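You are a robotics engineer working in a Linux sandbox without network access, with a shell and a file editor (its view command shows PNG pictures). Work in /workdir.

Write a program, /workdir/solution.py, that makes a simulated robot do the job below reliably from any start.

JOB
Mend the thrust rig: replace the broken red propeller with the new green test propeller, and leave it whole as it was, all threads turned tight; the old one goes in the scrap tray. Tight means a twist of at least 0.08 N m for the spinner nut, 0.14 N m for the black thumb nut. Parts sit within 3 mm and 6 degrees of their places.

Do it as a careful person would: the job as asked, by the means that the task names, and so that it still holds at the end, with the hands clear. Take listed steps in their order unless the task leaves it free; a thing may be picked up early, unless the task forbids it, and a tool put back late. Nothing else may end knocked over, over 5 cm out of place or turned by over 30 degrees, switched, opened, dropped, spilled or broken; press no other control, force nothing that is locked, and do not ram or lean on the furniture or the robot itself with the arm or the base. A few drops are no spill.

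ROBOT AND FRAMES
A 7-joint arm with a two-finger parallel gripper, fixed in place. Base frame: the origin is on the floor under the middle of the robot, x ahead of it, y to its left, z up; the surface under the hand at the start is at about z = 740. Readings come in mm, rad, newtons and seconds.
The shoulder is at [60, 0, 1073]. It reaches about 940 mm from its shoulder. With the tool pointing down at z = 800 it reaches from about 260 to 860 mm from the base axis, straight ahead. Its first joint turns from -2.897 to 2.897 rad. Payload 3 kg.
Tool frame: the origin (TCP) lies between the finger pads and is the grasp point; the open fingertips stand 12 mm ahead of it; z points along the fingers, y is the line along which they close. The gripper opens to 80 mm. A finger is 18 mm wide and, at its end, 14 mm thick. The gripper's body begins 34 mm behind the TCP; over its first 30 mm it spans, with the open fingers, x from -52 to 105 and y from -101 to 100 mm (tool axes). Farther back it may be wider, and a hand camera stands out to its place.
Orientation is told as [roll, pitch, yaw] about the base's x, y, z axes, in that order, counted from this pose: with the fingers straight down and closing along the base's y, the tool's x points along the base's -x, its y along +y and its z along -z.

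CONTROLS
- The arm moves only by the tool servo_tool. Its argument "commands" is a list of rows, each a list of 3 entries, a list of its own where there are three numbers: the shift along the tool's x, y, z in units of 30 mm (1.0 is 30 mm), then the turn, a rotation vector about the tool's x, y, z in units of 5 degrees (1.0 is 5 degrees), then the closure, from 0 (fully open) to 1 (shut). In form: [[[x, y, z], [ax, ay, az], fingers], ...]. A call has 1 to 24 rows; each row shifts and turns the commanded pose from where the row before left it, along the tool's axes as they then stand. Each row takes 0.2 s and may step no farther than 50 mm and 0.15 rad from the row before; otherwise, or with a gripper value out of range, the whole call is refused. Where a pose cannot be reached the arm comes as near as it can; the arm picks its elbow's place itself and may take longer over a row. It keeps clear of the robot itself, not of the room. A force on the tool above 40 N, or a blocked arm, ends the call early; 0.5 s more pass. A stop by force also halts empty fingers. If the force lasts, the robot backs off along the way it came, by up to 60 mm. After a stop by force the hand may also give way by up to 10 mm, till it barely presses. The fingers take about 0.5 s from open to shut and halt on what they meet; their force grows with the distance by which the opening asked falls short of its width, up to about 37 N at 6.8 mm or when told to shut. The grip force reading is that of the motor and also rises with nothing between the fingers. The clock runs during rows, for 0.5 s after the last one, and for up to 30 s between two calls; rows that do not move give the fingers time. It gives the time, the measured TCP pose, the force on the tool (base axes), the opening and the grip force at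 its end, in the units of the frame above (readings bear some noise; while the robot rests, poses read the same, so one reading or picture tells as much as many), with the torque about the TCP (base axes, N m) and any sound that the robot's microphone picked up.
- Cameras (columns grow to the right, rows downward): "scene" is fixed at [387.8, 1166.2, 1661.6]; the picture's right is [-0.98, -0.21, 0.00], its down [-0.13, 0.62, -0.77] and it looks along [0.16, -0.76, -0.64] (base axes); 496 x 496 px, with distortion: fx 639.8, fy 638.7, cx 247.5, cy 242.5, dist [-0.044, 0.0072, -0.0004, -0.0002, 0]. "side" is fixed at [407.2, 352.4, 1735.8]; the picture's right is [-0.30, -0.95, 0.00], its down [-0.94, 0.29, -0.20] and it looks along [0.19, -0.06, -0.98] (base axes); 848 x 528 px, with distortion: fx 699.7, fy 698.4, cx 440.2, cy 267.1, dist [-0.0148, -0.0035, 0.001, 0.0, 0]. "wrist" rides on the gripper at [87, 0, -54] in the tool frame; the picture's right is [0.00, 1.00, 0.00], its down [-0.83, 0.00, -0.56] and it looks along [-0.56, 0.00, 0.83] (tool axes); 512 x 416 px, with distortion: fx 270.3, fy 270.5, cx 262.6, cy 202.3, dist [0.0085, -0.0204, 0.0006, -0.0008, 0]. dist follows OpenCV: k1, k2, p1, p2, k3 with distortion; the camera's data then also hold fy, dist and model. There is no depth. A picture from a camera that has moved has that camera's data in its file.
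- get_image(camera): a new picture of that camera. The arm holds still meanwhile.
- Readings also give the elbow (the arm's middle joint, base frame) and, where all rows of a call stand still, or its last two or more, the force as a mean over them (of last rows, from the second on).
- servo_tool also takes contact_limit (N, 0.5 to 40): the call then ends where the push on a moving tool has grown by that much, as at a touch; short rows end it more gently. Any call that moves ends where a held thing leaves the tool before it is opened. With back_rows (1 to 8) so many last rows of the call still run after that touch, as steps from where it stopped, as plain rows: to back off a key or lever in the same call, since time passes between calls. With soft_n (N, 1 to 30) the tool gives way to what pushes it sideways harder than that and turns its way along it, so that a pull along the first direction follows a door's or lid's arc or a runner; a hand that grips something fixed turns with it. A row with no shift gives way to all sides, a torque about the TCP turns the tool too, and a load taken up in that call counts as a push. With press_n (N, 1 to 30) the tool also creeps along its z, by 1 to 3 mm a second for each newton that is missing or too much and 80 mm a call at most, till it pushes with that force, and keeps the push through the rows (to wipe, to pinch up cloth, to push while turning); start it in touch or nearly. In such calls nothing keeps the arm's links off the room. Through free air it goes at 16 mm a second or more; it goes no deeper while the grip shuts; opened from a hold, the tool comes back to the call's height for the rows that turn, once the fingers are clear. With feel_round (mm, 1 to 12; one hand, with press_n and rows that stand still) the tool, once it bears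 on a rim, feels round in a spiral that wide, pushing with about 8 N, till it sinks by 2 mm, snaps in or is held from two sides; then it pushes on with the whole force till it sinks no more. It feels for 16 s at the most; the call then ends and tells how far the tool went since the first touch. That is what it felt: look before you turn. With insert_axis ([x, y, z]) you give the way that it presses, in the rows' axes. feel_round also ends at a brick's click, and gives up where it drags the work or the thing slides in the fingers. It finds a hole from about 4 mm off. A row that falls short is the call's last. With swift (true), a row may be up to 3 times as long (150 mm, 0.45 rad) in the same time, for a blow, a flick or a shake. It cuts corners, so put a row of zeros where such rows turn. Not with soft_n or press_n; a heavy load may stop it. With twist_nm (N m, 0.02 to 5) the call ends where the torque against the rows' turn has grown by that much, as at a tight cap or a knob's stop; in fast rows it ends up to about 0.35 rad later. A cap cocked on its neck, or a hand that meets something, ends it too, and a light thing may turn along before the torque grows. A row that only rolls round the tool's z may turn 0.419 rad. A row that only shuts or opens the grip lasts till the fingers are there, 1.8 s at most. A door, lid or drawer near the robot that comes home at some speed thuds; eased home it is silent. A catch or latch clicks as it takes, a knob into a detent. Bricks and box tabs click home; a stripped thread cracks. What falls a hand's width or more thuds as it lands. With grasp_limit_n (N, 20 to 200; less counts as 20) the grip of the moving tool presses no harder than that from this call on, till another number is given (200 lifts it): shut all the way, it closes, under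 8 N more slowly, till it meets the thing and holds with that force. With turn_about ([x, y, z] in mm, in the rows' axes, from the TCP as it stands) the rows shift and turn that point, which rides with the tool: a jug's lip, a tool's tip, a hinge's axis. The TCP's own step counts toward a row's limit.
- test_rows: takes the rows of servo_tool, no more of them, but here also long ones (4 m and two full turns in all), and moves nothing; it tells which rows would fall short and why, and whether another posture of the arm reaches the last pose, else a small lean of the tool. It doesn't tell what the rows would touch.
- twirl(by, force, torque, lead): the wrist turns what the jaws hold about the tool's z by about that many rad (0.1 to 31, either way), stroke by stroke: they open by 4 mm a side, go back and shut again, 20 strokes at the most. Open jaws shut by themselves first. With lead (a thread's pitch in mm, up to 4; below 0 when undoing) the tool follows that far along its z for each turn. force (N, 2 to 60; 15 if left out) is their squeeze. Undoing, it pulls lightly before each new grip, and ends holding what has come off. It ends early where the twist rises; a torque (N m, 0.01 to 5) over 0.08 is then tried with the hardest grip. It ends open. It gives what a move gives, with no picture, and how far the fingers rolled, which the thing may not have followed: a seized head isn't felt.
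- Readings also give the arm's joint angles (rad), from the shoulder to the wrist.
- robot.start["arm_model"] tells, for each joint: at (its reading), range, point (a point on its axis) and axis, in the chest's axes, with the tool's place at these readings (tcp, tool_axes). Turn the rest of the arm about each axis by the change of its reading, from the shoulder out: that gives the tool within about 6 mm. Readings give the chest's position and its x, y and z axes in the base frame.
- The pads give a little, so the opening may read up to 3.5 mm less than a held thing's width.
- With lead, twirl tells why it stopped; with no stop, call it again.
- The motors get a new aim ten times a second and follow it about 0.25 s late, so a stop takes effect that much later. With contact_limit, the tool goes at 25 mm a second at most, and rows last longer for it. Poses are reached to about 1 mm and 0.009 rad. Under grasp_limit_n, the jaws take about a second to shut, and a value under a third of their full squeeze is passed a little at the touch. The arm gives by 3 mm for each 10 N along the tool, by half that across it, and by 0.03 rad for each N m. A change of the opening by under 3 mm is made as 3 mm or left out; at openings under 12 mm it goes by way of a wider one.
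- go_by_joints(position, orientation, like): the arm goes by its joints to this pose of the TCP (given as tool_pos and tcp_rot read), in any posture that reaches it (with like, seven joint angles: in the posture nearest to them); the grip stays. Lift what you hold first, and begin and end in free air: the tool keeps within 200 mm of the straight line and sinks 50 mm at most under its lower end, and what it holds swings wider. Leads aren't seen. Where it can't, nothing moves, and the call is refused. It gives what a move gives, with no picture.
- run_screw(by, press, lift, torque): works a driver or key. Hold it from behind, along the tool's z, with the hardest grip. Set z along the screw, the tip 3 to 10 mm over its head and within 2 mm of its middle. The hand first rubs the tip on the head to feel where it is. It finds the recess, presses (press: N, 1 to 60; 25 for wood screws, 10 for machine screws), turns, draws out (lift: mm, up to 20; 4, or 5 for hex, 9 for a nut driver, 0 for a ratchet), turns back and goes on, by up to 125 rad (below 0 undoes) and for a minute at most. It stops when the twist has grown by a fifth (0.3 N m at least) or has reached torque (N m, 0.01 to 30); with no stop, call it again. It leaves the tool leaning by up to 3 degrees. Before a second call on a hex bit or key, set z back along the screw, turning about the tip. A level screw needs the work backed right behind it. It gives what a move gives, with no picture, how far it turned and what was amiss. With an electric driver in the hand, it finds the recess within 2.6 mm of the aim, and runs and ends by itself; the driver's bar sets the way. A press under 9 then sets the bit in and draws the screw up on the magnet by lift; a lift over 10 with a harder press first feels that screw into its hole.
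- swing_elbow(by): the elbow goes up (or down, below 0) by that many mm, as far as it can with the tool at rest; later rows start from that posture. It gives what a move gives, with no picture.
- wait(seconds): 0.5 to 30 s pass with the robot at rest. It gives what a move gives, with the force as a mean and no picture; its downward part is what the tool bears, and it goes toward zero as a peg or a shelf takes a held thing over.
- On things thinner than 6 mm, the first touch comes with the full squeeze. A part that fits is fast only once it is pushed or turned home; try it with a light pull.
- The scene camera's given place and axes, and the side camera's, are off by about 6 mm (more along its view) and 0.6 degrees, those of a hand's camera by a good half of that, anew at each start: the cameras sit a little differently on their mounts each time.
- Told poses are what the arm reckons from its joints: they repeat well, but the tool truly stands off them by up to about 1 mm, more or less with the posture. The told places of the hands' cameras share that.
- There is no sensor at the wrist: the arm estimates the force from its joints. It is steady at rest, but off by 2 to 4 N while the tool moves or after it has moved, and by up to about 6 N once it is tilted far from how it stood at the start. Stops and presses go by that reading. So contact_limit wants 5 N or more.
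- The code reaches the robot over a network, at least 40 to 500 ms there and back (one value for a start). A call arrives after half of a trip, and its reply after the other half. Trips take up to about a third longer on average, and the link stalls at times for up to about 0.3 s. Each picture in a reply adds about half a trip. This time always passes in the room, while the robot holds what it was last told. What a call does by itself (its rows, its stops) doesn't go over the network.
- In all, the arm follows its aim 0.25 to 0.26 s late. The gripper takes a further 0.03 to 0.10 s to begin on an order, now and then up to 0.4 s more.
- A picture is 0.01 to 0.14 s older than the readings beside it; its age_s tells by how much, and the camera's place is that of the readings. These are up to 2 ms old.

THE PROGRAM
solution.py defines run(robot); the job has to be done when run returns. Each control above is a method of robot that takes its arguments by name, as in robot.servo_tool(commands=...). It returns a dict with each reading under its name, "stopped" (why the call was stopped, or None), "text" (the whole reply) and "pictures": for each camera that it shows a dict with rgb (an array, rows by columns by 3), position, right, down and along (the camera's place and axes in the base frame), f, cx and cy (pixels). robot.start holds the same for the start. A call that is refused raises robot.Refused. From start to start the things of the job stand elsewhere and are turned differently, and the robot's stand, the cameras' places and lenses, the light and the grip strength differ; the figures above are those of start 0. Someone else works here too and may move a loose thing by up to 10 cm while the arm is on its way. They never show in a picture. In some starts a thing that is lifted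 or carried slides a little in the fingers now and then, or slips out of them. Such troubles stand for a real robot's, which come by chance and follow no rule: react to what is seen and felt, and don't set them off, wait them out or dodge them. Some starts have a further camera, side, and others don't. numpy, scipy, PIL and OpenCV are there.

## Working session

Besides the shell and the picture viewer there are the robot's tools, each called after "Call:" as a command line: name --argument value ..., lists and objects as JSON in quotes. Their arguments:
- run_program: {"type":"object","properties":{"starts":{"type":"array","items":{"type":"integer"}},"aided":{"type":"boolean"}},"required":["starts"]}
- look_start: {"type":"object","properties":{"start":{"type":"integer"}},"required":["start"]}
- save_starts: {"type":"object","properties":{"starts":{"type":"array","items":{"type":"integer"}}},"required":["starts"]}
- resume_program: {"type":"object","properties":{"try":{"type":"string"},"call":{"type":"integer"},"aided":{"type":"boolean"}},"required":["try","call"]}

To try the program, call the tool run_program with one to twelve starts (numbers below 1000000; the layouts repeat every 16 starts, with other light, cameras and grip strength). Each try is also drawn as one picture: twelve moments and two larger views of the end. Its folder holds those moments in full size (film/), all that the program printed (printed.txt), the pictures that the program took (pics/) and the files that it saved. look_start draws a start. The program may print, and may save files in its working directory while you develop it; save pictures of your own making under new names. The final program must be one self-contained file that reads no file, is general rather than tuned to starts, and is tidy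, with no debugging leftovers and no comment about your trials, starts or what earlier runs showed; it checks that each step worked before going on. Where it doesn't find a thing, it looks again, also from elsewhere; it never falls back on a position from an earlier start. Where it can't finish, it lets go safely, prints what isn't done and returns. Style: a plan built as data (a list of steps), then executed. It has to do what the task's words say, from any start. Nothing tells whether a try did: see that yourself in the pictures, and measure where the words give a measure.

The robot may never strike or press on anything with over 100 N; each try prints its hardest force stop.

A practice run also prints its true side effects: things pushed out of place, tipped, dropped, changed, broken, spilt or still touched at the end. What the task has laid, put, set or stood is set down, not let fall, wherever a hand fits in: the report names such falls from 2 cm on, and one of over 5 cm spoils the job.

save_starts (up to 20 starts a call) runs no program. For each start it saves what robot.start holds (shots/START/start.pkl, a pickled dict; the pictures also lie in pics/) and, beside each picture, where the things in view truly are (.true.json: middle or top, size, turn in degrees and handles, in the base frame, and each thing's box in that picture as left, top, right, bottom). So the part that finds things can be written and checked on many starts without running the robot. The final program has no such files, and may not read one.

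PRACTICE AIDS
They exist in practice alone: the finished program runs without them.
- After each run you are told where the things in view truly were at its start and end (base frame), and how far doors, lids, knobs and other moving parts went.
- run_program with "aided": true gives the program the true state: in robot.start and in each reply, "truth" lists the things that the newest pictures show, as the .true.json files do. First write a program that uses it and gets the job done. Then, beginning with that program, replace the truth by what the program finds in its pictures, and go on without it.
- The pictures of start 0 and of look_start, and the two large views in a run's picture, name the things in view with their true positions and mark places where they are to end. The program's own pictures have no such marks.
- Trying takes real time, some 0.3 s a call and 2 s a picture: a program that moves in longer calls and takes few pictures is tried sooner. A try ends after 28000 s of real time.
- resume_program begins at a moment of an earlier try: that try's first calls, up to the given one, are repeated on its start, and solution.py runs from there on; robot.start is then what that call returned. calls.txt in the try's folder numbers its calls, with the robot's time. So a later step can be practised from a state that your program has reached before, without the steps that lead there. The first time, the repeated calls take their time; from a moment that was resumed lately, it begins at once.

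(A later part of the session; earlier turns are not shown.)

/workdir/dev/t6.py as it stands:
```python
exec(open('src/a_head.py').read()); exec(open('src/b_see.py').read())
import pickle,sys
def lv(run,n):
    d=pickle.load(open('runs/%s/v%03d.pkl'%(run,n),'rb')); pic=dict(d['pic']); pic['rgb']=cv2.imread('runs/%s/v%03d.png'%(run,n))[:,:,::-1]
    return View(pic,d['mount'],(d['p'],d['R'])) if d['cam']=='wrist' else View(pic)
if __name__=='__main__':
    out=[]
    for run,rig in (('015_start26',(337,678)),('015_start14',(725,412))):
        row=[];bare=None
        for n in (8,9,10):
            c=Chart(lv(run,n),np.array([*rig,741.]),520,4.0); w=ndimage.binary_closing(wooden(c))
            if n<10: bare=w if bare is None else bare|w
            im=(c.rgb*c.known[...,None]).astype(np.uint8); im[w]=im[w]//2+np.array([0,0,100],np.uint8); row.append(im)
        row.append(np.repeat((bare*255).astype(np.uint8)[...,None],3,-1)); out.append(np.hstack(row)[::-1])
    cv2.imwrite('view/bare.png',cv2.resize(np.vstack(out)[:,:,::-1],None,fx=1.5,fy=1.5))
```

```bash
cd /workdir; sed -n 520,1060p src/d_job.py
```

```text
        def ground(place):
            under = solids[(distances(solids, place) < 4) & (solids[:, 2] < self.bench + 45), 2]
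            return at_height(place, under.max(initial=self.bench))

        sight = seen.place - seen.eye
        foot = ground(seen.place + sight * (ground(seen.place)[2] + part.middle - seen.place[2]) / sight[2])
        choices = []
        for (yaw, pitch, cost), higher in product(grips, (0, PLATE_TOP - 1)):
            tilt = pitched(yaw, pitch)
            place = foot + UP * (hover(tilt) + higher) - heading(yaw) * 3 * np.sin(pitch)
            again = sum(apart(place, at) < 15 and abs(yaw - at_yaw) < 0.5 and np.linalg.norm(tilt - at_tilt) < 0.2
                        for at, at_yaw, at_tilt in self.vain_grips)
            choices.append((place, yaw, tilt, cost + 6 * higher + 40 * again))
        place, yaw, tilt = self.roomiest(part, choices)
        self.vain_grips.append((place, yaw, tilt))
        self.rise()
        arm.run(arm.jaws(part.wide + part.margin))
        self.travel(place + turn(tilt) @ UP * 12, yaw, tilt)
        arm.send(arm.path(place, step=1.5) + arm.rest(), contact_limit=7)
        if not 1.5 < arm.grip(FIRM) < part.wide + 10:
            raise Trouble(f'the jaws did not get the {part.name}')
        self.lift(part, foot, 8, sag=0.25 * part.reach)
        self.vain_grips.clear()

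    def lay_free(self, part):
        """See that a loose part lies on open wood, with room for the hand all round."""
        for _ in range(3):
            if self.held or part.at_home:
                self.hold(part)
                self.set_aside(part)
            seen = self.seek(part)
            if (apart(seen.place, self.rig.place) > 205 and self.room(part, seen.place) > 25
                    and not self.arm.lean(part.place).any()):
                return seen
            self.grab(part, seen)
        raise Trouble(f'the {part.name} does not lie free')

    def tip_over(self, nut, seen, yaw):
        """Turn the nut's side that faces along `yaw` downward; returns the way that its top faces then.

        The hand has to lean for that. Where it has no room to, the nut is first swivelled on the bench.
        """
        arm, pose = self.arm, nut.place + UP * nut.grip
        grips = [(yaw + swivel + np.pi * half, PITCH_RANGE[1 - half % 2], 10 * abs(swivel))
                 for swivel in np.arange(-3, 4) * np.pi / 4 for half in range(-3, 4)]
        _, best, tilt = self.roomiest(nut, [(pose, one, pitched(one, pitch), cost) for one, pitch, cost in grips])
        pitch = np.dot(tilt, pitched(best, 1))
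        swivel = nearest_angle(best + np.pi * (pitch < 0) - yaw, 0)
        if abs(swivel) > 0.1:
            arm.run(arm.jaws(nut.wide + nut.margin))
            self.travel(pose, nearest_angle(yaw, arm.bearing(pose) + 0.8 - swivel / 2, np.pi))
            arm.grip(LIGHT)
            arm.run(arm.roll(arm.yaw + swivel, sweep=0.2) + arm.jaws(nut.wide + nut.margin) + arm.rest())
            seen = self.seek(nut)
        self.grab(nut, seen, [(best, pitch, 0)])
        nut.lean = pitched(0, sum(PITCH_RANGE)) - nut.lean
        nut.in_hand = orientation(0, nut.lean).T @ -UP * hover(nut.lean)
        self.set_aside(nut)
        return self.arm.yaw + np.pi * (np.dot(nut.lean, pitched(0, 1)) > 0)

    def stand_up(self, nut, seen):
        """Turn a lying nut square to the jaws, feel which end of the spinner is its foot, and tip it onto that."""
        arm, pose = self.arm, nut.place + UP * nut.grip
        yaws = arm.bearing(pose) - 0.4 + np.arange(4) * np.pi / 4
        arm.run(arm.jaws(46))
        self.travel(pose, yaws[0])
        for yaw in yaws:
            arm.run(arm.jaws(46) + arm.roll(yaw) + arm.rest())
            if arm.grip(LIGHT) < min(nut.wide, nut.tall) + 1.3:
                break
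        if nut.along:
            yaw += np.pi / 2
        else:
            arm.run(arm.jaws(30) + arm.path(pose + heading(yaw) * 15, step=8.0) + arm.rest())
            yaw += np.pi * (arm.grip(LIGHT) < 13.3)
        arm.run(arm.jaws(34) + arm.rest())
        self.tip_over(nut, seen, yaw)

    def turn_over(self, nut):
        yaw = self.arm.bearing(nut.place)
        for _ in range(2):
            yaw = self.tip_over(nut, self.seek(nut), yaw)

    def centre_nut(self, nut):
        """Two grips at right angles bring a nut that stands on open wood onto the hand's axis."""
        arm = self.arm
        for _ in range(4):
            seen = self.lay_free(nut)
            bearing, either = arm.bearing(seen.place), nut.place + UP * (nut.tall + nut.wide) / 2
            if not nut.fell or -1.8 < self.feel_top(either, bearing) - self.bench - nut.tall < 3:
                break
            self.stand_up(nut, seen)
        else:
            raise Trouble(f'the {nut.name} does not stand up')
        facing = np.clip(nearest_angle(direction(self.rig.place - seen.place), bearing), bearing - 1.5, bearing + 1.5)
        foot = self.level(self.come_close(nut, seen, facing + np.pi / 2, 75).place, 0)
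        arm.run(arm.jaws(nut.wide + 24) + arm.path(foot + UP * (nut.tall + TIP + 8), step=20))
        arm.creep(foot + UP * nut.grip)
        arm.settle(foot + UP * nut.grip, facing + np.pi / 2, NO_TILT, within=0.7)
        self.shut_on(nut, LIGHT)
        first = arm.place
        arm.run(arm.jaws(nut.wide + 16) + arm.roll(facing) + arm.rest())
        self.shut_on(nut, LIGHT)
        ahead = arm.axes[:, 0] * [1, 1, 0]
        foot = self.level(arm.place + ahead * np.dot(first - arm.place, ahead), 0)
        lean = np.linalg.norm(self.thread_tilt(nut, cone=True))
        if lean:
            tilt = pitched(arm.yaw, lean)
            pose = self.nut_pose(nut, foot, tilt)
            arm.run(arm.jaws(nut.wide + 6) + arm.path(arm.aim + pose - arm.place, tilt=tilt, step=2.0) + arm.rest())
            arm.settle(pose, arm.yaw, tilt)
        self.shut_on(nut)
        self.lift(nut, foot, 8)

    def grip_top(self, part, foot, yaw, slant=NO_TILT):
        """From close above, shut the jaws on the guard's block or on a hub."""
        arm, up = self.arm, turn(slant) @ UP
        pose = foot + up * part.grip
        tilt = slant if slant.any() else arm.lean(pose)
        near = pose + up * max(24, np.dot(arm.aim - pose, up) - 70)
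        arm.run(arm.jaws(part.wide + 16) + arm.path(near, yaw, tilt))
        arm.creep(pose)
        arm.settle(pose, yaw, tilt, within=0.4)
        self.shut_on(part)

    def pick_guard(self):
        """Grip the guard's block, square to the guard, which may lean on something after a fall."""
        arm, guard = self.arm, self.guard
        if guard.at_home:
            place, axes = guard.home, spin(self.rig.yaw)
            yaw = nearest_angle(self.rig.yaw, arm.bearing(place) + 0.8, np.pi)
            self.travel(self.level(place, self.CLEAR), yaw)
            view = arm.look()
        else:
            seen = self.seek(guard)
            up = turn(seen.tilt) @ UP
            pose = seen.place + up * (guard.grip - guard.middle)
            tilt = max(seen.tilt, arm.lean(pose), key=np.linalg.norm)
            yaw = self.roomiest(guard, [(pose, one, tilt, cost) for one, cost in self.yaws_along(pose, seen.yaw)])[1]
            self.travel(pose + up * 90 - heading(yaw) * 16, yaw, tilt)
            view = arm.look()
            seen = find_guard(view, seen.place, 40, seen.tilt) or seen
            place, axes = seen.place - up * guard.middle, turn(seen.tilt) @ spin(seen.yaw)
        doubt = 20 if guard.fell else 1
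        foot, axes, share = locate_guard(view, place, axes, [5, 5, 0.3 * doubt], [0.005 * doubt, 0.005 * doubt, 0.1])
        if share < (0.18 if guard.fell else 0.3):
            raise self.miss(guard, 'does not show clearly')
        bar, slant = yaw_and_tilt(axes @ HAND_DOWN, yaw)
        if np.linalg.norm(slant) < 0.04:
            slant = NO_TILT
        if abs(foot[2] - place[2]) < 2:
            foot = at_height(foot, place[2])
        self.grip_top(guard, foot, nearest_angle(bar, yaw, np.pi), slant)
        self.lift(guard, foot, 20, sag=guard.reach * np.linalg.norm(slant))
        guard.lean = NO_TILT

    def blades_on_shaft(self, part):
        """The yaw of the hand that grips the propeller on the shaft."""
        bearing = self.arm.bearing(part.home)
        for aside in (0, 1.5):
            seen = self.finder(part)(self.look_at(part.home, self.CLEAR, bearing + aside), part.home + UP * 5, 10)
            if seen is not None and apart(seen.place, part.home) < 20:
                part.yaw = nearest_angle(seen.yaw, bearing + 0.8, np.pi)
                return part.yaw
        raise self.miss(part, 'does not show on the shaft')

    def pick_propeller(self, part):
        """Grip the hub across the blades."""
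        if part.at_home:
            foot, yaw = part.home, self.blades_on_shaft(part)
        else:
            seen = self.lay_free(part) if part.fell else self.seek(part)
            pose = part.place + UP * part.grip
            yaws = self.yaws_along(pose, seen.yaw)
            yaw = self.roomiest(part, [(pose, one, self.arm.lean(pose), cost) for one, cost in yaws])[1]
            seen = self.come_close(part, seen, yaw, 125)
            yaw = nearest_angle(seen.yaw, yaw, np.pi)
            foot = self.locate_hub(part, seen, yaw)
            if foot[2] > self.bench + TRAY_FLOOR + 1:
                self.bare &= distances(self.grid, foot) > 50
        self.grip_top(part, foot, yaw)
        self.lift(part, foot, 20 if part.at_home else 14)

    def locate_hub(self, part, seen, yaw):
        """The foot of a loose propeller's hub, from its bore as seen from two sides."""
        arm = self.arm
        across = yaw + np.pi / 2 * np.sign(arm.bearing(seen.place) + 0.3 - yaw)
        top = seen.place + UP * (HUB_TALL - part.middle)
        weight, pull = np.zeros((3, 3)), np.zeros(3)
        for side in (across, yaw):
            arm.run(arm.roll(side))
            arm.creep(self.level(seen.place - heading(side) * 20, 88))
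            view = arm.look()
            bore = find_hole(view, top, 14)
            if bore is None:
                raise Trouble(f'the hub of the {part.name} does not show')
            ray = (bore.place - view.eye) / np.linalg.norm(bore.place - view.eye)
            sideways = np.eye(3) - np.outer(ray, ray)
            weight, pull = weight + sideways, pull + sideways @ view.eye
        top = np.linalg.solve(weight, pull)
        rest = min((0.0, TRAY_FLOOR, PEG_SEAT), key=lambda one: abs(self.bench + one + HUB_TALL - top[2]))
        if abs(self.bench + rest + HUB_TALL - top[2]) > 4:
            raise Trouble(f'the hub of the {part.name} does not show clearly')
        part.place = self.level(top, rest)
        return part.place

    # ------------------------------------------------------------ threads

    def thread_tilt(self, nut, cone):
        """The lean that the hand needs at this nut; a swing round it needs a little more."""
        tilt = self.arm.lean(nut.home + UP * (nut.grip + 6))
        size = np.linalg.norm(tilt)
        return tilt * (1 / np.cos(self.CONE) + 0.005 / size) if cone and size else tilt

    @staticmethod
    def nut_pose(nut, foot, tilt):
        """The TCP for a grip on a nut; a leaning hand stands higher, to keep its fingertips clear."""
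        return foot + UP * (nut.grip - 6) + turn(tilt) @ UP * (6 + 26 * np.linalg.norm(tilt))

    def stroke_start(self, nut, way, cone):
        """Yaw and tilt at which a stroke begins; `way` is 1 to tighten, -1 to undo."""
        bearing, tilt = self.arm.bearing(nut.home), self.thread_tilt(nut, cone)
        if cone:
            return bearing + way * self.CONE, spin(way * self.CONE) @ tilt
        return bearing + TWIST_RANGE[way > 0], tilt

    def regrip(self, nut, way, cone, force):
        """Open, go back round the nut with the fingertips lifted clear, and grip it again."""
        arm = self.arm
        yaw, tilt = self.stroke_start(nut, way, cone)
        pose = self.nut_pose(nut, nut.home + UP * max(nut.rise, 1.5), tilt)
        if apart(arm.place, pose) > 6 or arm.place[2] > pose[2] + 8:
            arm.run(arm.jaws(nut.wide + 12))
            self.travel(pose, yaw, tilt)
        else:
            arm.run(arm.jaws(nut.wide + 9) + arm.path(arm.aim + UP * 4) + arm.roll(yaw))
            arm.sync()
            arm.run(arm.path(pose, yaw, tilt) + arm.rest())
        arm.settle(pose, arm.measured()[1], tilt, within=0.7, tries=2)
        self.shut_on(nut, force)

    def turn_nut(self, nut, way, cone, twist=None, angle=None, sweep=0.41):
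        """One stroke with the jaws shut. Returns whether the twist stopped it."""
        arm = self.arm
        angle = angle or (2 * self.CONE if cone else STROKE)
        before, (start, yaw, tilt) = arm.measured()[1], (arm.aim, arm.yaw, arm.tilt)
        climb = -way * angle * LEAD / (2 * np.pi) * (way < 0 or nut.rise > 2)
        if cone:
            rows = []
            for share in np.linspace(0, 1, int(np.ceil(angle / min(sweep, 0.1))) + 1)[1:]:
                swung = spin(-way * angle * share) @ tilt
                shift = self.nut_pose(nut, start, swung) - self.nut_pose(nut, start, tilt) + UP * climb * share
                rows.append(arm.row(start + shift, yaw - way * angle * share, swung))
        else:
            rows = arm.roll(yaw - way * angle, climb, sweep)
        stopped = arm.send(rows, **({'twist_nm': twist} if twist else {}))
        if stopped and 'torque' not in stopped:
            raise Trouble(stopped)
        nut.rise = float(np.clip(nut.rise + (arm.measured()[1] - before) * LEAD / (2 * np.pi), 0, nut.lead_in + 0.5))
        return bool(stopped)

    def comes_free(self):
        """A light pull, and back: does the gripped nut follow the hand?"""
        arm = self.arm
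        height, aim = arm.place[2], arm.aim
        arm.send(arm.path(at_height(aim, max(aim[2], height) + 3.4), step=1.2) + arm.rest(2))
        follows = arm.place[2] - height > 1.7
        arm.run(arm.path(aim))
        return follows

    def unscrew(self, nut):
        """Turn the nut till a pull lifts it, then take it off with the hand's back to the rig."""
        leaning = self.thread_tilt(nut, cone=False).any()
        if nut.on_rig:
            self.sight_post(nut)
            if leaning:
                self.regrip(nut, -1, True, FIRM)
                self.turn_nut(nut, -1, True)
            for _ in range(16):
                self.regrip(nut, -1, False, LIGHT if leaning else FIRM)
                self.turn_nut(nut, -1, False)
                if nut.rise > nut.lead_in - 1.5 and self.comes_free():
                    break
            else:
                raise GiveUp(f'the {nut.name} does not come off')
        nut.rise = nut.lead_in
        try:
            self.regrip(nut, -1, True, FIRM)
        except Trouble:
            raise self.miss(nut, 'is not on its thread')
        self.lift(nut, nut.home + UP * nut.rise, 10)

    def sight_post(self, nut):
        """Take a thumb nut's place anew with the arm in the posture that it will work in."""
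        if not nut.along or nut.rise:
            return
        arm, rig = self.arm, self.rig
        arm.run(arm.jaws(80))
        self.travel(self.level(nut.home, self.CLEAR), arm.bearing(nut.home))
        place, axes, share = locate_guard(arm.look(), rig.place, spin(rig.yaw), [0.5, 0.5, 0.5], [0.001, 0.001, 0.002])
        if share > 0.3:
            nut.home = self.level(place + axes[:, 0] * nut.along, nut.seat)

    def start_thread(self, nut):
        """Set the nut on its thread and turn it till a pull no longer lifts it."""
        arm = self.arm
        cone = self.thread_tilt(nut, cone=False).any()
        self.centre_nut(nut)
        yaw, tilt = self.stroke_start(nut, 1, True)
        pose = nut.home + UP * nut.lead_in - orientation(yaw, tilt) @ nut.in_hand
        self.carry(pose, yaw, tilt)
        for ahead, aside in ((0, 0), (0, 0), (1.3, 0), (-1.3, 0), (0, 1.3), (0, -1.3)):
            arm.close_in(pose + UP * 8 + spin(yaw) @ [ahead, aside, 0], yaw, tilt)
            height = arm.touch(pose[2] - 4)
            self.check_hold()
            upside_down = nut.fell and nut.along and (height is None or height < pose[2] - 2)
            if height is not None and height < pose[2] + 2.5 and not upside_down:
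                nut.rise = nut.lead_in
                self.turn_nut(nut, 1, cone, angle=None if cone else self.CONE - TWIST_RANGE[0])
                if not self.comes_free():
                    self.check_hold()
                    self.held, nut.on_rig, nut.place = None, True, nut.home
                    return
            arm.creep(at_height(arm.aim, pose[2] + 14))
            self.check_hold()
            if upside_down:
                self.set_aside(nut)
                self.turn_over(nut)
                raise Trouble(f'the {nut.name} sank too far onto its stud, and has been turned over')
        raise Trouble(f'the {nut.name} did not take the thread')

    def pull_up(self, nut, cone):
        """Turn the nut with a hard grip, then try it twice: does it at once take more than the twist asked?"""
        self.regrip(nut, 1, cone, WRENCH)
        self.turn_nut(nut, 1, cone, twist=nut.tight + 0.2, angle=0.9, sweep=0.1)
        for _ in range(2):
            self.regrip(nut, 1, cone, WRENCH)
            if not self.turn_nut(nut, 1, cone, twist=nut.tight + 0.06, angle=0.3, sweep=0.04):
                return False
        return True

    def tighten(self, nut):
        """Run the nut down till it takes its twist, and feel that it sits on its seat."""
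        arm = self.arm
        leaning = self.thread_tilt(nut, cone=False).any()
        if leaning:
            self.regrip(nut, 1, True, FIRM)
            self.turn_nut(nut, 1, True)
        for _ in range(int(nut.rise / LEAD * 1.2) + 4):
            self.regrip(nut, 1, False, LIGHT)
            left = (nut.rise + 0.1) / LEAD * 2 * np.pi
            self.turn_nut(nut, 1, False, angle=left if nut.rise and left < STROKE else STROKE)
            if not nut.rise and self.pull_up(nut, leaning):
                break
        else:
            raise Trouble(f'the {nut.name} does not get tight')
        if self.comes_free():
            nut.on_rig = False
            raise Trouble(f'the {nut.name} is not on its thread')
        self.let_go(nut)
        nut.rise = max(self.feel_top(nut.home + UP * nut.tall, arm.yaw) - nut.home[2] - nut.tall, 0.0)
        if nut.rise > 1.5:
            raise Trouble(f'the {nut.name} stands over its seat')
        nut.rise = 0.0

    # ------------------------------------------------------------ the steps of the plan

    def take_off(self, name):
        part = self.parts[name]
        if part.on_rig:
            self.check_spot(part)
        self.hold(part)
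        self.set_aside(part)

    def note_blades(self, name):
        self.blade_yaw = self.blades_on_shaft(self.parts[name])

    def screw_on(self, name):
        nut = self.parts[name]
        if not nut.on_rig:
            self.start_thread(nut)
        self.tighten(nut)

    def scrap(self, name):
        """Set the propeller down in the middle of the tray, along its length."""
        arm, part = self.arm, self.parts[name]
        tray = self.seek_tray()
        self.hold(part)
        if np.linalg.norm(part.lean) > 0.2:
            self.set_aside(part)
            self.hold(part)
        across = heading(tray.yaw + np.pi / 2)
        spot = self.level(tray.place + across * 10 * np.sign(np.dot(across, arm.shoulder - tray.place)), TRAY_FLOOR)
        self.lower_onto(part, spot, self.yaws_along(spot, tray.yaw))
        round_it = Chart(arm.look(), at_height(arm.place, spot[2]) - heading(arm.yaw) * 20, 22, 1.0)
        if wooden(round_it).sum() > 0.3 * round_it.known.sum():
            raise Trouble('the tray is no longer under the hand')
        self.note_left(part)
        self.let_go(part)
        tray = self.seek_tray()
        seen = self.finder(part)(arm.look(), self.level(tray.place, TRAY_FLOOR + 5), 40)
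        if seen is None or any(np.abs((seen.place - tray.place) @ spin(tray.yaw))[:2] > (50, 40)):
            raise Trouble(f'the {name} does not show in the tray')

    def mount_propeller(self, name):
        """Slip the hub over the shaft, then set the blades as the old ones stood."""
        arm, part = self.arm, self.parts[name]
        if not part.on_rig:
            self.hold(part)
            yaw, clear = self.blade_yaw, SHAFT_TOP - HUB_SEAT
            pose = part.home - orientation(yaw) @ part.in_hand
            self.carry(pose, yaw, NO_TILT)
            for ahead, aside in ((0, 0), (1.4, 0), (-1.4, 0), (0, 1.4), (0, -1.4), (2.8, 0), (-2.8, 0)):
                arm.close_in(pose + UP * (clear + 4) + spin(yaw) @ [ahead, aside, 0], yaw, NO_TILT)
                height = arm.touch(pose[2] - 3)
                self.check_hold()
                if height is not None and height < pose[2] + 8:
                    break
                arm.creep(at_height(arm.aim, pose[2] + clear + 14))
            else:
                self.set_aside(part)
                raise Trouble(f'the {name} does not go on the shaft')
            part.on_rig, part.place = True, part.home
            self.let_go(part)
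        for _ in range(3):
            yaw = self.blades_on_shaft(part)
            off = nearest_angle(self.blade_yaw - yaw, 0, np.pi)
            if abs(off) < 0.04:
                return
            self.grip_top(part, part.home, yaw)
            arm.run(arm.roll(arm.yaw + off, sweep=0.05) + arm.rest())
            self.let_go(part)
        raise Trouble(f'the blades of the {name} do not stay in line')

    def mount_guard(self):
        """Set the guard over its two studs, aimed by how it shows in the hand."""
        arm, guard = self.arm, self.guard
        near, far = (part.home for part in self.parts.values() if part.along)
        home, clear = at_height((near + far) / 2, guard.home[2]), STUD_TOP - GUARD_SEAT
        bar = direction(far - near)
        if not guard.on_rig:
            self.hold(guard)
            yaw = bar = nearest_angle(bar, arm.bearing(home) + 0.8, np.pi)
            self.carry(home, yaw, NO_TILT)
            place, axes = guard.in_hand, HAND_DOWN
            for ahead, aside in ((0, 0), (0, 0), (1.2, 0), (-1.2, 0), (0, 1.2), (0, -1.2)):
                view = arm.look()
                hand, hand_axes = view.tool
                place, axes, share = locate_guard(view, hand + hand_axes @ place, hand_axes @ axes,
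                                                  [4, 4, 4], [0.1, 0.1, 0.03])
                if share < 0.25:
                    self.set_aside(guard)
                    raise Trouble('the guard does not show clearly in the hand')
                place, axes = hand_axes.T @ (place - hand), hand_axes.T @ axes
                yaw, tilt = yaw_and_tilt(spin(bar) @ axes.T, yaw)
                pose = home - orientation(yaw, tilt) @ place
                arm.close_in(pose + UP * (clear + 3) + spin(bar) @ [ahead, aside, 0], yaw, tilt)
                height = arm.touch(pose[2] - 4)
                self.check_hold()
                if height is not None and height < pose[2] + 3:
                    break
                arm.creep(at_height(arm.aim, pose[2] + clear + 13))
            else:
                self.set_aside(guard)
                raise Trouble('the guard does not go on its posts')
            guard.on_rig, guard.place, guard.yaw = True, home, bar
            self.let_go(guard)
        try:
            self.check_guard()
        except Trouble:
            guard.on_rig, guard.fell = False, True
            raise

    def check_guard(self):
        rig = self.rig
        self.travel(self.level(rig.place, 175), self.arm.bearing(rig.place))
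        place, axes, share = locate_guard(self.arm.look(), rig.place, spin(rig.yaw), [4, 4, 4], [0.1, 0.1, 0.1])
        if share < 0.3 or np.linalg.norm(place - rig.place) > 2.5 or axes[2, 2] < np.cos(0.035):
            raise Trouble('the guard does not sit on its posts')

    def withdraw(self):
        arm = self.arm
        bearing = arm.bearing(self.rig.place)
        arm.run(arm.jaws(80))
        self.travel(self.level(self.rig.place - heading(bearing) * 220, 320), bearing)


PLAN = [
    ('find the rig', Job.find_rig),
    ('measure the rig', Job.measure_rig),
    ('survey the bench', Job.survey_bench),
    ('look over the whole rig', Job.note_scene),
    ('take off the near thumb nut', Job.take_off, 'near thumb nut'),
    ('take off the far thumb nut', Job.take_off, 'far thumb nut'),
    ('take off the guard', Job.take_off, 'guard'),
    ('note how the blades stand', Job.note_blades, 'red propeller'),
    ('look over the open rig', Job.note_scene),
    ('take off the spinner nut', Job.take_off, 'spinner nut'),
    ('put the red propeller in the scrap tray', Job.scrap, 'red propeller'),
    ('put the green propeller on the shaft', Job.mount_propeller, 'green propeller'),
    ('look over the rig with its new propeller', Job.note_scene),
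    ('screw the spinner nut on tight', Job.screw_on, 'spinner nut'),
    ('put the guard on its posts', Job.mount_guard),
    ('look over the rig with its guard', Job.note_scene),
    ('screw the near thumb nut on tight', Job.screw_on, 'near thumb nut'),
    ('screw the far thumb nut on tight', Job.screw_on, 'far thumb nut'),
    ('check the guard', Job.check_guard),
    ('take the hand clear', Job.withdraw),
]
TRIES = 8


def attempt(job, title, action, *arguments):
    for _ in range(TRIES):
        try:
            return action(job, *arguments)
        except Trouble as trouble:
            print(f'{title}: {trouble}')
            job.recover()
    raise GiveUp(f'{TRIES} tries failed')


def run(robot):
    job = Job(robot)
    for number, step in enumerate(PLAN):
        try:
            attempt(job, *step)
        except Exception as reason:
            job.stand_down()
            print(f'Stopped at "{step[0]}": {reason!r}.')
            print('Not done: ' + '; '.join(title for title, *_ in PLAN[number:]) + '.')
            return
    print('The rig is mended.')
```

```bash
cd /workdir; ls runs | tail -15; cat dev/x6.py; cat dev/rec.sh; cat dev/trace.py; cat dev/lib.py
```

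```text
026_start38
026_start39
026_start43
027_start0
027_start1
027_start10
027_start13
027_start14
027_start15
027_start2
027_start4
027_start5
027_start7
027_start8
027_start9

# experiment: deliberate drops during carries, with the normal recovery
N_DROPS, SHARE = 3, 0.85
_carry = Job.carry; _S = {}
def _dropping(self, place, yaw, tilt):
    arm, part = self.arm, self.held
    if not _S:
        pic = arm.robot.start['pictures']['scene']
        _S['rng'] = rng = np.random.default_rng(int(abs(np.sum(pic['position']) * 1000 + pic['f'] * 77)) % 1000003 + 1)
        keys = [(n, i) for n in self.parts for i in (0, 1) if (n, i) not in (('red propeller', 1), ('green propeller', 0))]
        _S['plan'] = [keys[i] for i in rng.permutation(len(keys))[:N_DROPS]]; _log('DROPPLAN', _S['plan'])
    inward, outward = apart(place, part.home) < 20, apart(arm.aim, part.home) < 20
    key = (part.name, int(inward))
    if inward == outward or key not in _S['plan']: return _carry(self, place, yaw, tilt)
    _S['plan'].remove(key); share = _S['rng'].uniform(0.02, SHARE); real = arm.run
    def cut(rows, **k):
        arm.run = real
        way = np.cumsum([np.hypot(*r[0][:2]) for r in rows]); n = int(np.searchsorted(way, way[-1] * (1 - share if inward else share)))
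        rows = rows[:n] + [[r[0], r[1], 1 - (arm.opening + 4) / 80] for r in rows[n:n + 2]]
        arm.send(rows); arm.sync(); arm.send(arm.jaws(0) + arm.rest(2))
        _log('DROPAT', part.name, 'in' if inward else 'out', (spin(-self.away) @ (arm.place - self.level(self.rig.place, 0))).round())
    arm.run = cut
    return _carry(self, place, yaw, tilt)
Job.carry = _dropping
#!/bin/bash
# rec.sh run from to [pattern] [n]
sed -n "/$2/,/$3/p" /workdir/runs/$1/log.txt | grep -E "${4:-look<|grip|= |!!!|STOP|stopped|grab}" | sed 's/  */ /g;s/<take_off//;s/<screw_on//;s/Sighting(place=//g;s/, length=0.0, width=0.0//;s/\(\.[0-9][0-9]\)[0-9]\+/\1/g;s/stopped in row/STOP/;s/the force on the tool changed by.*/(contact)/;s/the torque grew.*/(twist)/;s/ q[-0-9.,]* / /;s/ Tz [-0-9.]*//;s/, eye=.*//;s/(the readings are.*//' | head -${5:-60} | cut -c1-180


# ================= dev tracing (not part of the final program)
import pickle as _pk, sys as _sys, traceback as _tb
np.set_printoptions(precision=2, suppress=True, linewidth=250)
_LOG = open('log.txt', 'w', buffering=1)
_N = [0, 0]
def _log(*a): print(*a, file=_LOG)
_call = Arm.call
def _who():
    f = _sys._getframe(2); names = []
    while f and f.f_code.co_name not in ('attempt', '_attempt2'):
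        n = f.f_code.co_name
        if n not in ('send', 'run', 'wrapped', '<lambda>'): names.append(n)
        f = f.f_back
    return '<'.join(names[:3])
def _traced(self, control, **k):
    r = _call(self, control, **k); _N[0] += 1
    if control == 'get_image':
        _N[1] += 1; name = 'v%03d' % _N[1]
        pic = dict(r['pictures'][k['camera']]); cv2.imwrite(name + '.png', np.asarray(pic.pop('rgb'))[:, :, ::-1])
        _pk.dump(dict(pic=pic, p=self.place, R=self.axes, mount=self.mount, cam=k['camera'], truth=r.get('truth')), open(name + '.pkl', 'wb'))
        T = [(t['name'].replace('propeller', 'p')[:9], t['centre'], t['yaw'], t.get('tilt')) for t in (r.get('truth') or []) if 'centre' in t and 'leaflet' not in t['name'] and apart(t['centre'], self.place) < 95]
        _log('%4d %6.1f %s %s %s' % (_N[0], self.now['t'], name, _who(), k['camera']), str(T).replace('.0', '') if T else '')
    else:
        p, yaw, tilt = self.measured(); extra = [l[:110] for l in r['text'].split('\n') if l.startswith(('stopped', 'sound', 'heard', 'fingers')) or 'short' in l or 'microphone' in l]
        _log('%4d %6.1f %s' % (_N[0], r['t'], _who()), ' '.join('%s=%.3g' % (a[:5], b) for a, b in k.items() if np.isscalar(b)), p.round(1), 'y%.2f' % yaw, np.degrees(tilt[:2]).round(1), 'F', np.array(r.get('mean force', r['force'])).round(1), 'Tz %.2f' % r['torque'][2], 'op', r['opening'], 'g', r['gripper_force'], 'q%.1f,%.1f,%.1f,%.1f' % tuple(np.array(r['joint angles'])[[0, 1, 2, 4]]), ' | '.join(extra))
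    return r
Arm.call = _traced
def _wrap(owner, name):
    f = owner[name] if isinstance(owner, dict) else getattr(owner, name)
    def wrapped(*a, **k):
        out = f(*a, **k)
        if _sys._getframe(1).f_code.co_name not in ('find_leaning_guard', '<listcomp>'): _log('            =', name, str(out).replace('array', '').replace('\n', '').replace('np.float64', '').replace(', tilt=None', '').replace(', eye=None', '')[:260])
        return out
    owner.__setitem__(name, wrapped) if isinstance(owner, dict) else setattr(owner, name, wrapped)
for _n in ('find_guard', 'find_tray', 'find_propeller', 'find_hole', 'find_nuts', 'find_changes', 'find_leaning_guard', 'calibrate', 'locate_guard'): _wrap(globals(), _n)
for _n in ('feel_top', 'free_spot', 'locate_hub', 'blades_on_shaft', 'comes_free', 'turn_nut', 'roomiest', 'tip_over'): _wrap(Job, _n)
_wrap(Arm, 'touch')
def _snap(owner, name, before, after):
    f = getattr(owner, name)
    def wrapped(self, *a, **k):
        arm = getattr(self, 'arm', self)
        if before: arm.look()
        out = f(self, *a, **k)
        if after: arm.look()
        return out
    setattr(owner, name, wrapped)
_snap(Job, 'lift', 1, 1); _snap(Job, 'let_go', 1, 1); _snap(Arm, 'close_in', 0, 1); _snap(Job, 'recover', 1, 0)
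_attempt = attempt
def _attempt2(job, title, *a):
    _log('#### %s t=%.0f' % (title, job.arm.now['t']))
    try: return _attempt(job, title, *a)
    except (Trouble, GiveUp): raise
    except Exception:
        _log(_tb.format_exc()); _print(_tb.format_exc()[-600:]); raise
attempt = _attempt2
_print = print
def print(*a, **k):
    if 'file' not in k: _print('!!!!', *a, file=_LOG)
    _print(*a, **k)
_run = run
def run(robot):
    _log([(t['name'], t.get('centre'), t['size'], t['yaw']) for t in robot.start.get('truth', []) if 'leaflet' in t['name'] or 'tray' in t['name']])
    try: _run(robot)
    except Exception:
        _log(_tb.format_exc()); raise
exec(open('dev/t6.py').read().split("if __name__")[0])
import re,glob,os
np.set_printoptions(precision=2, suppress=True, linewidth=200)
def rig_of(run):
    L=open('runs/%s/log.txt'%run).read().split('\n')
    cal=[l for l in L if '= calibrate' in l][-1]
    m=re.search(r'place=\(\[([^\]]*)\]\), yaw=\(?([-\d.]+)',cal)
    return Sighting(np.array([float(x) for x in m.group(1).split(',')]),float(m.group(2)))
def truth(run,n): return pickle.load(open('runs/%s/v%03d.pkl'%(run,n),'rb'))['truth'] or []
```

```bash
cd /workdir; for d in runs/027*; do echo "== $d"; grep -v '^$' $d/printed.txt | cut -c1-170 | tail -22; done 2>/dev/null | head -230
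```

```text
== runs/027_start0
take off the far thumb nut: the far thumb nut slipped from the fingers
take off the far thumb nut: stopped in row 3: the held thing left the tool; the commanded pose is now the measured one
take off the guard: the guard slipped from the fingers
put the guard on its posts: the guard slipped from the fingers
put the guard on its posts: the guard does not show clearly
The rig is mended.
== runs/027_start1
put the red propeller in the scrap tray: the red propeller slipped from the fingers
put the red propeller in the scrap tray: stopped in row 1: the force on the tool passed its limit at 40 N (the readings are from after the stop); the commanded pose is no
put the red propeller in the scrap tray: the jaws did not get the red propeller
put the red propeller in the scrap tray: the jaws did not get the red propeller
put the red propeller in the scrap tray: stopped in row 2: the force on the tool passed its limit at 40 N (the readings are from after the stop); the commanded pose is no
put the red propeller in the scrap tray: the jaws did not get the red propeller
put the red propeller in the scrap tray: the jaws did not get the red propeller
screw the near thumb nut on tight: the near thumb nut slipped from the fingers
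screw the far thumb nut on tight: the far thumb nut slipped from the fingers
The rig is mended.
== runs/027_start10
take off the guard: the guard slipped from the fingers
take off the guard: there is no room for the hand at the guard
take off the guard: there is no room for the hand at the guard
take off the guard: there is no room for the hand at the guard
take off the guard: there is no room for the hand at the guard
take off the guard: there is no room for the hand at the guard
take off the guard: there is no room for the hand at the guard
take off the guard: there is no room for the hand at the guard
Stopped at "take off the guard": GiveUp('8 tries failed').
Not done: take off the guard; note how the blades stand; look over the open rig; take off the spinner nut; put the red propeller in the scrap tray; put the green propelle
== runs/027_start13
take off the near thumb nut: the near thumb nut slipped from the fingers
take off the far thumb nut: the far thumb nut slipped from the fingers
put the guard on its posts: the guard slipped from the fingers
The rig is mended.
== runs/027_start14
take off the far thumb nut: the far thumb nut slipped from the fingers
put the green propeller on the shaft: the green propeller slipped from the fingers
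put the green propeller on the shaft: stopped in row 3: the held thing left the tool; the commanded pose is now the measured one
put the green propeller on the shaft: the jaws did not get the green propeller
put the guard on its posts: the guard slipped from the fingers
The rig is mended.
== runs/027_start15
take off the near thumb nut: the near thumb nut slipped from the fingers
put the green propeller on the shaft: the green propeller slipped from the fingers
put the green propeller on the shaft: the jaws did not get the green propeller
put the green propeller on the shaft: the jaws did not get the green propeller
put the green propeller on the shaft: stopped in row 1: the force on the tool passed its limit at 40 N (the readings are from after the stop); the commanded pose is now t
put the green propeller on the shaft: the jaws did not get the green propeller
put the green propeller on the shaft: the jaws did not get the green propeller
put the green propeller on the shaft: the jaws did not get the green propeller
put the green propeller on the shaft: stopped in row 9: the force on the tool changed by as much as was asked; the commanded pose now lies on the row's line, as far along
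Stopped at "put the green propeller on the shaft": GiveUp('8 tries failed').
Not done: put the green propeller on the shaft; look over the rig with its new propeller; screw the spinner nut on tight; put the guard on its posts; look over the rig wi
== runs/027_start2
put the red propeller in the scrap tray: the red propeller slipped from the fingers
put the red propeller in the scrap tray: the jaws did not get the red propeller
put the red propeller in the scrap tray: the jaws did not get the red propeller
put the red propeller in the scrap tray: the jaws did not get the red propeller
put the red propeller in the scrap tray: the jaws did not get the red propeller
put the red propeller in the scrap tray: the jaws did not get the red propeller
put the red propeller in the scrap tray: the jaws did not get the red propeller
put the red propeller in the scrap tray: the jaws did not get the red propeller
Stopped at "put the red propeller in the scrap tray": GiveUp('8 tries failed').
Not done: put the red propeller in the scrap tray; put the green propeller on the shaft; look over the rig with its new propeller; screw the spinner nut on tight; put the
== runs/027_start4
take off the near thumb nut: the near thumb nut slipped from the fingers
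put the guard on its posts: the guard slipped from the fingers
put the guard on its posts: there is no room for the hand at the guard
put the guard on its posts: there is no room for the hand at the guard
put the guard on its posts: there is no room for the hand at the guard
put the guard on its posts: there is no room for the hand at the guard
put the guard on its posts: there is no room for the hand at the guard
put the guard on its posts: there is no room for the hand at the guard
put the guard on its posts: there is no room for the hand at the guard
Stopped at "put the guard on its posts": GiveUp('8 tries failed').
Not done: put the guard on its posts; look over the rig with its guard; screw the near thumb nut on tight; screw the far thumb nut on tight; check the guard; take the han
== runs/027_start5
take off the near thumb nut: the near thumb nut slipped from the fingers
take off the far thumb nut: the far thumb nut slipped from the fingers
take off the spinner nut: the spinner nut slipped from the fingers
screw the spinner nut on tight: the jaws did not get the spinner nut
screw the spinner nut on tight: the jaws did not get the spinner nut
screw the spinner nut on tight: the jaws did not get the spinner nut
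screw the far thumb nut on tight: the far thumb nut is not to be seen
screw the far thumb nut on tight: the far thumb nut is not to be seen
screw the far thumb nut on tight: the far thumb nut is not to be seen
screw the far thumb nut on tight: the far thumb nut is not to be seen
screw the far thumb nut on tight: the far thumb nut is not to be seen
screw the far thumb nut on tight: the far thumb nut is not to be seen
screw the far thumb nut on tight: the far thumb nut is not to be seen
screw the far thumb nut on tight: the far thumb nut is not to be seen
Stopped at "screw the far thumb nut on tight": GiveUp('8 tries failed').
Not done: screw the far thumb nut on tight; check the guard; take the hand clear.
== runs/027_start7
take off the near thumb nut: the near thumb nut slipped from the fingers
take off the spinner nut: the spinner nut slipped from the fingers
put the green propeller on the shaft: the green propeller slipped from the fingers
put the green propeller on the shaft: the jaws did not get the green propeller
put the green propeller on the shaft: the jaws did not get the green propeller
The rig is mended.
== runs/027_start8
take off the near thumb nut: the near thumb nut slipped from the fingers
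screw the spinner nut on tight: the spinner nut is not where it was seen
put the guard on its posts: the guard slipped from the fingers
put the guard on its posts: there is no room for the hand at the guard
put the guard on its posts: there is no room for the hand at the guard
put the guard on its posts: there is no room for the hand at the guard
put the guard on its posts: there is no room for the hand at the guard
put the guard on its posts: there is no room for the hand at the guard
put the guard on its posts: there is no room for the hand at the guard
put the guard on its posts: there is no room for the hand at the guard
Stopped at "put the guard on its posts": GiveUp('8 tries failed').
Not done: put the guard on its posts; look over the rig with its guard; screw the near thumb nut on tight; screw the far thumb nut on tight; check the guard; take the han
== runs/027_start9
take off the near thumb nut: the near thumb nut slipped from the fingers
take off the guard: the guard slipped from the fingers
put the guard on its posts: the guard slipped from the fingers
put the guard on its posts: there is no room for the hand at the guard
put the guard on its posts: there is no room for the hand at the guard
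put the guard on its posts: there is no room for the hand at the guard
put the guard on its posts: there is no room for the hand at the guard
put the guard on its posts: there is no room for the hand at the guard
put the guard on its posts: there is no room for the hand at the guard
put the guard on its posts: there is no room for the hand at the guard
Stopped at "put the guard on its posts": GiveUp('8 tries failed').
Not done: put the guard on its posts; look over the rig with its guard; screw the near thumb nut on tight; screw the far thumb nut on tight; check the guard; take the han
```

```bash
cd /workdir; dev/rec.sh 027_start2 'DROPAT red' 'Stopped' '.' 60
```

```text
DROPAT red propeller out [-70. 1. 106.]
!!!! put the red propeller in the scrap tray: the red propeller slipped from the fingers
 285 582.4 v048 look wrist [('broken re', [692, 419, 752], -156, 0)]
 286 584.2 recover [655.2 412.4 847.6] y0.74 [-0.1 -0.2] F [ 2.2 -1.2 0.1] op 29.9 g 0.1 
 287 587.4 recover conta=20 [654.5 412.1 907.1] y0.74 [-0. -0.2] F [-0.6 0.1 -1.4] op 29.9 g 0.0 
 288 591.0 travel<look_at<confirm [764.8 87.4 931.2] y0.13 [-0.1 -0.3] F [0.7 1.6 0. ] op 29.9 g 0.0 
 289 591.0 v049 look<look_at<confirm wrist [('scrap tra', [790, 90, 755], -90, 0)]
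 = find_tray ([791.05, 90.58, 763.9 ]), yaw=1.53, score=0.90)
 290 595.3 travel<look_at<confirm [628.6 412.7 933.2] y0.00 [-0.1 0.2] F [-0.5 -0.7 0.4] op 29.9 g 0.1 
 291 595.3 v050 look<look_at<confirm wrist [('broken re', [692, 419, 752], -156, 0)]
 = find_propeller ([692.17, 416.44, 746.9 ]), yaw=-2.70, score=(0.21), length=(107.91), width=(19.80))
 292 597.1 travel<look_at<confirm [664.6 416. 932. ] y-0.00 [-0.1 0.2] F [-0.1 0.6 -0.3] op 29.9 g 0.0 
 293 597.1 v051 look<look_at<confirm wrist [('broken re', [692, 419, 752], -156, 0)]
 = find_propeller ([691.67, 416.59, 746.9 ]), yaw=-2.70, score=(0.22), length=(107.29), width=(18.88))
 294 599.0 overviews<find_fallen<seek [664.5 416.1 932.4] y-0.00 [-0.1 0.2] F [-0. 0.4 -0.4] op 80.0 g 0.1 
 295 600.2 travel<overviews<find_fallen [636. 411.7 916.3] y-0.01 [ 0.2 -0.2] F [ 0.2 1.1 -0.3] op 80.0 g 0.1 
 296 600.2 v052 look<overviews<find_fallen wrist [('broken re', [692, 419, 752], -156, 0)]
 = find_propeller ([689.21, 416.66, 751.9 ]), yaw=-2.70, score=(0.21), length=(105.13), width=(18.87))
 = roomiest (([687.93, 416.59, 763.46]), 3.22, ([ 0.03, -0.3 , -0. ]))
 297 602.0 grab<hold<scrap [635.5 412.5 916.4] y-0.01 [ 0.2 -0.2] F [0.3 1.2 0.1] op 43.9 g 0.1 
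 298 605.5 travel<grab<hold [640.5 412.2 916.3] y3.23 [ 1.6 -17. ] F [-1. -0.6 -0.2] op 43.9 g 0.0 
 299 611.1 creep<travel<grab conta=12 [675.9 415.5 803.5] y3.23 [ 1.6 -16.9] F [-1.3 -0.6 2.1] op 43.9 g 0.0 
 300 613.2 creep<travel<grab conta=12 [684. 416.9 775.4] y3.23 [ 1.6 -16.9] F [-0.5 0.8 -0.6] op 43.9 g 0.0 
 301 614.8 grab<hold<scrap conta=7 [684.4 416.8 775.3] y3.23 [ 1.5 -17. ] F [-1.2 0. 0.2] op 43.9 g 0.1 STOP 4: (contact)
 302 616.4 grip<grab<hold grasp=200 [684.4 416.5 775.4] y3.23 [ 1.5 -17. ] F [-1.3 -0.1 -0.1] op 0.0 g 26.1 
!!!! put the red propeller in the scrap tray: the jaws did not get the red propeller
 303 616.4 v053 look wrist [('broken re', [692, 419, 752], -156, 0)]
 304 618.2 recover [684.5 416.6 775.4] y3.23 [ 1.5 -17. ] F [-1.4 -0.1 -0.3] op 29.9 g 0.2 
 305 623.8 recover conta=20 [649.3 412.7 887.3] y3.23 [ 1.5 -17. ] F [-0.9 0.3 -1.4] op 29.9 g 0.1 
 306 625.7 recover conta=20 [641.2 412.2 915.1] y3.23 [ 1.5 -17. ] F [-0.1 0.4 -1.6] op 29.9 g 0.3 
 307 631.0 travel<look_at<confirm [763.3 87. 931.3] y0.12 [0.2 0. ] F [ 0. 1.5 -1.4] op 29.9 g 0.1 
 308 631.0 v054 look<look_at<confirm wrist [('scrap tra', [790, 90, 755], -90, 0)]
 = find_tray ([791.05, 90.58, 763.9 ]), yaw=1.53, score=0.90)
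 309 635.5 travel<look_at<confirm [664.2 416.7 931.3] y0.00 [-0.2 -0.2] F [ 0.1 0.8 -1.4] op 29.9 g 0.2 
 310 635.5 v055 look<look_at<confirm wrist [('broken re', [692, 419, 752], -156, 0)]
 = find_propeller ([691.87, 416.42, 746.9 ]), yaw=-2.70, score=(0.22), length=(107.29), width=(18.61))
 311 637.4 overviews<find_fallen<seek [664.4 416.4 931.4] y-0.00 [-0.2 -0.2] F [ 0.3 0.5 -1.4] op 79.8 g 0.1 
 312 638.5 travel<overviews<find_fallen [634.9 411.6 917.5] y-0.00 [0.2 0.1] F [ 0.8 0.9 -0.6] op 79.8 g 0.0 
 313 638.5 v056 look<overviews<find_fallen wrist [('broken re', [692, 419, 752], -156, 0)]
 = find_propeller ([689.05, 416.41, 751.9 ]), yaw=-2.70, score=(0.21), length=(105.39), width=(19.09))
 = roomiest (([687.54, 416.37, 764.06]), 3.22, ([ 0.04, -0.5 , -0. ]))
 314 640.3 grab<hold<scrap [634.9 411.7 917.4] y0.00 [0.2 0.1] F [ 1.2 1. -0.9] op 43.9 g 0.1 
 315 644.3 travel<grab<hold [598.8 408.6 928. ] y3.22 [ 2.4 -28.3] F [-0.9 0.2 -1.1] op 43.9 g 0.0 
 316 649.9 creep<travel<grab conta=12 [656.1 413.5 822.3] y3.22 [ 2.4 -28.3] F [-0.5 -0.8 1.2] op 43.9 g 0.0 
 317 653.0 creep<travel<grab conta=12 [682. 416.1 776.2] y3.22 [ 2.2 -28.3] F [-2.2 -0.1 4.2] op 43.9 g 0.1 
 318 654.3 grab<hold<scrap conta=7 [681.6 416.3 776.3] y3.22 [ 2.3 -28.2] F [-1.4 -0.2 2.3] op 43.9 g 0.0 STOP 3: (contact)
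 319 655.7 grip<grab<hold grasp=200 [682.1 415.6 775.4] y3.23 [ 2.5 -28.3] F [-0.5 -0.2 0.8] op 0.0 g 29.3 
!!!! put the red propeller in the scrap tray: the jaws did not get the red propeller
 320 655.7 v057 look wrist [('broken re', [692, 419, 752], -156, 0)]
 321 657.5 recover [682. 417. 775.4] y3.23 [ 2.7 -28.3] F [ 0.9 1.6 -0.3] op 29.7 g 0.1 
 322 663.1 recover conta=20 [626. 410.6 879. ] y3.23 [ 2.5 -28.3] F [-0.1 -0.5 0. ] op 29.9 g 0.0 
 323 666.1 recover conta=20 [599.8 408.9 926. ] y3.23 [ 2.5 -28.3] F [ 0.4 1.5 -2.2] op 29.9 g 0.0 
 324 671.5 travel<look_at<confirm [763.3 86.3 931.4] y0.12 [ 0.1 -0.1] F [-0.9 0.2 0.8] op 29.9 g 0.0 
 325 671.5 v058 look<look_at<confirm wrist [('scrap tra', [790, 90, 755], -90, 0)]
 = find_tray ([791.05, 90.58, 763.9 ]), yaw=1.53, score=0.90)
 326 675.9 travel<look_at<confirm [665.4 416.8 931.9] y-0.01 [ 0. -0.] F [ 1.1 -1.7 -0.3] op 29.9 g 0.1 
 327 675.9 v059 look<look_at<confirm wrist [('broken re', [692, 419, 752], -156, 0)]
 = find_propeller ([691.57, 416.44, 746.9 ]), yaw=-2.70, score=(0.22), length=(107.29), width=(18.86))
 328 677.9 overviews<find_fallen<seek [665.5 416.8 931.9] y-0.01 [ 0. -0.] F [ 1.1 -1.6 -0.3] op 79.8 g 0.1 
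 329 679.1 travel<overviews<find_fallen [634.6 411.9 916.9] y0.00 [ 0. -0.] F [-0.5 0.4 -0.3] op 79.8 g 0.1 
```

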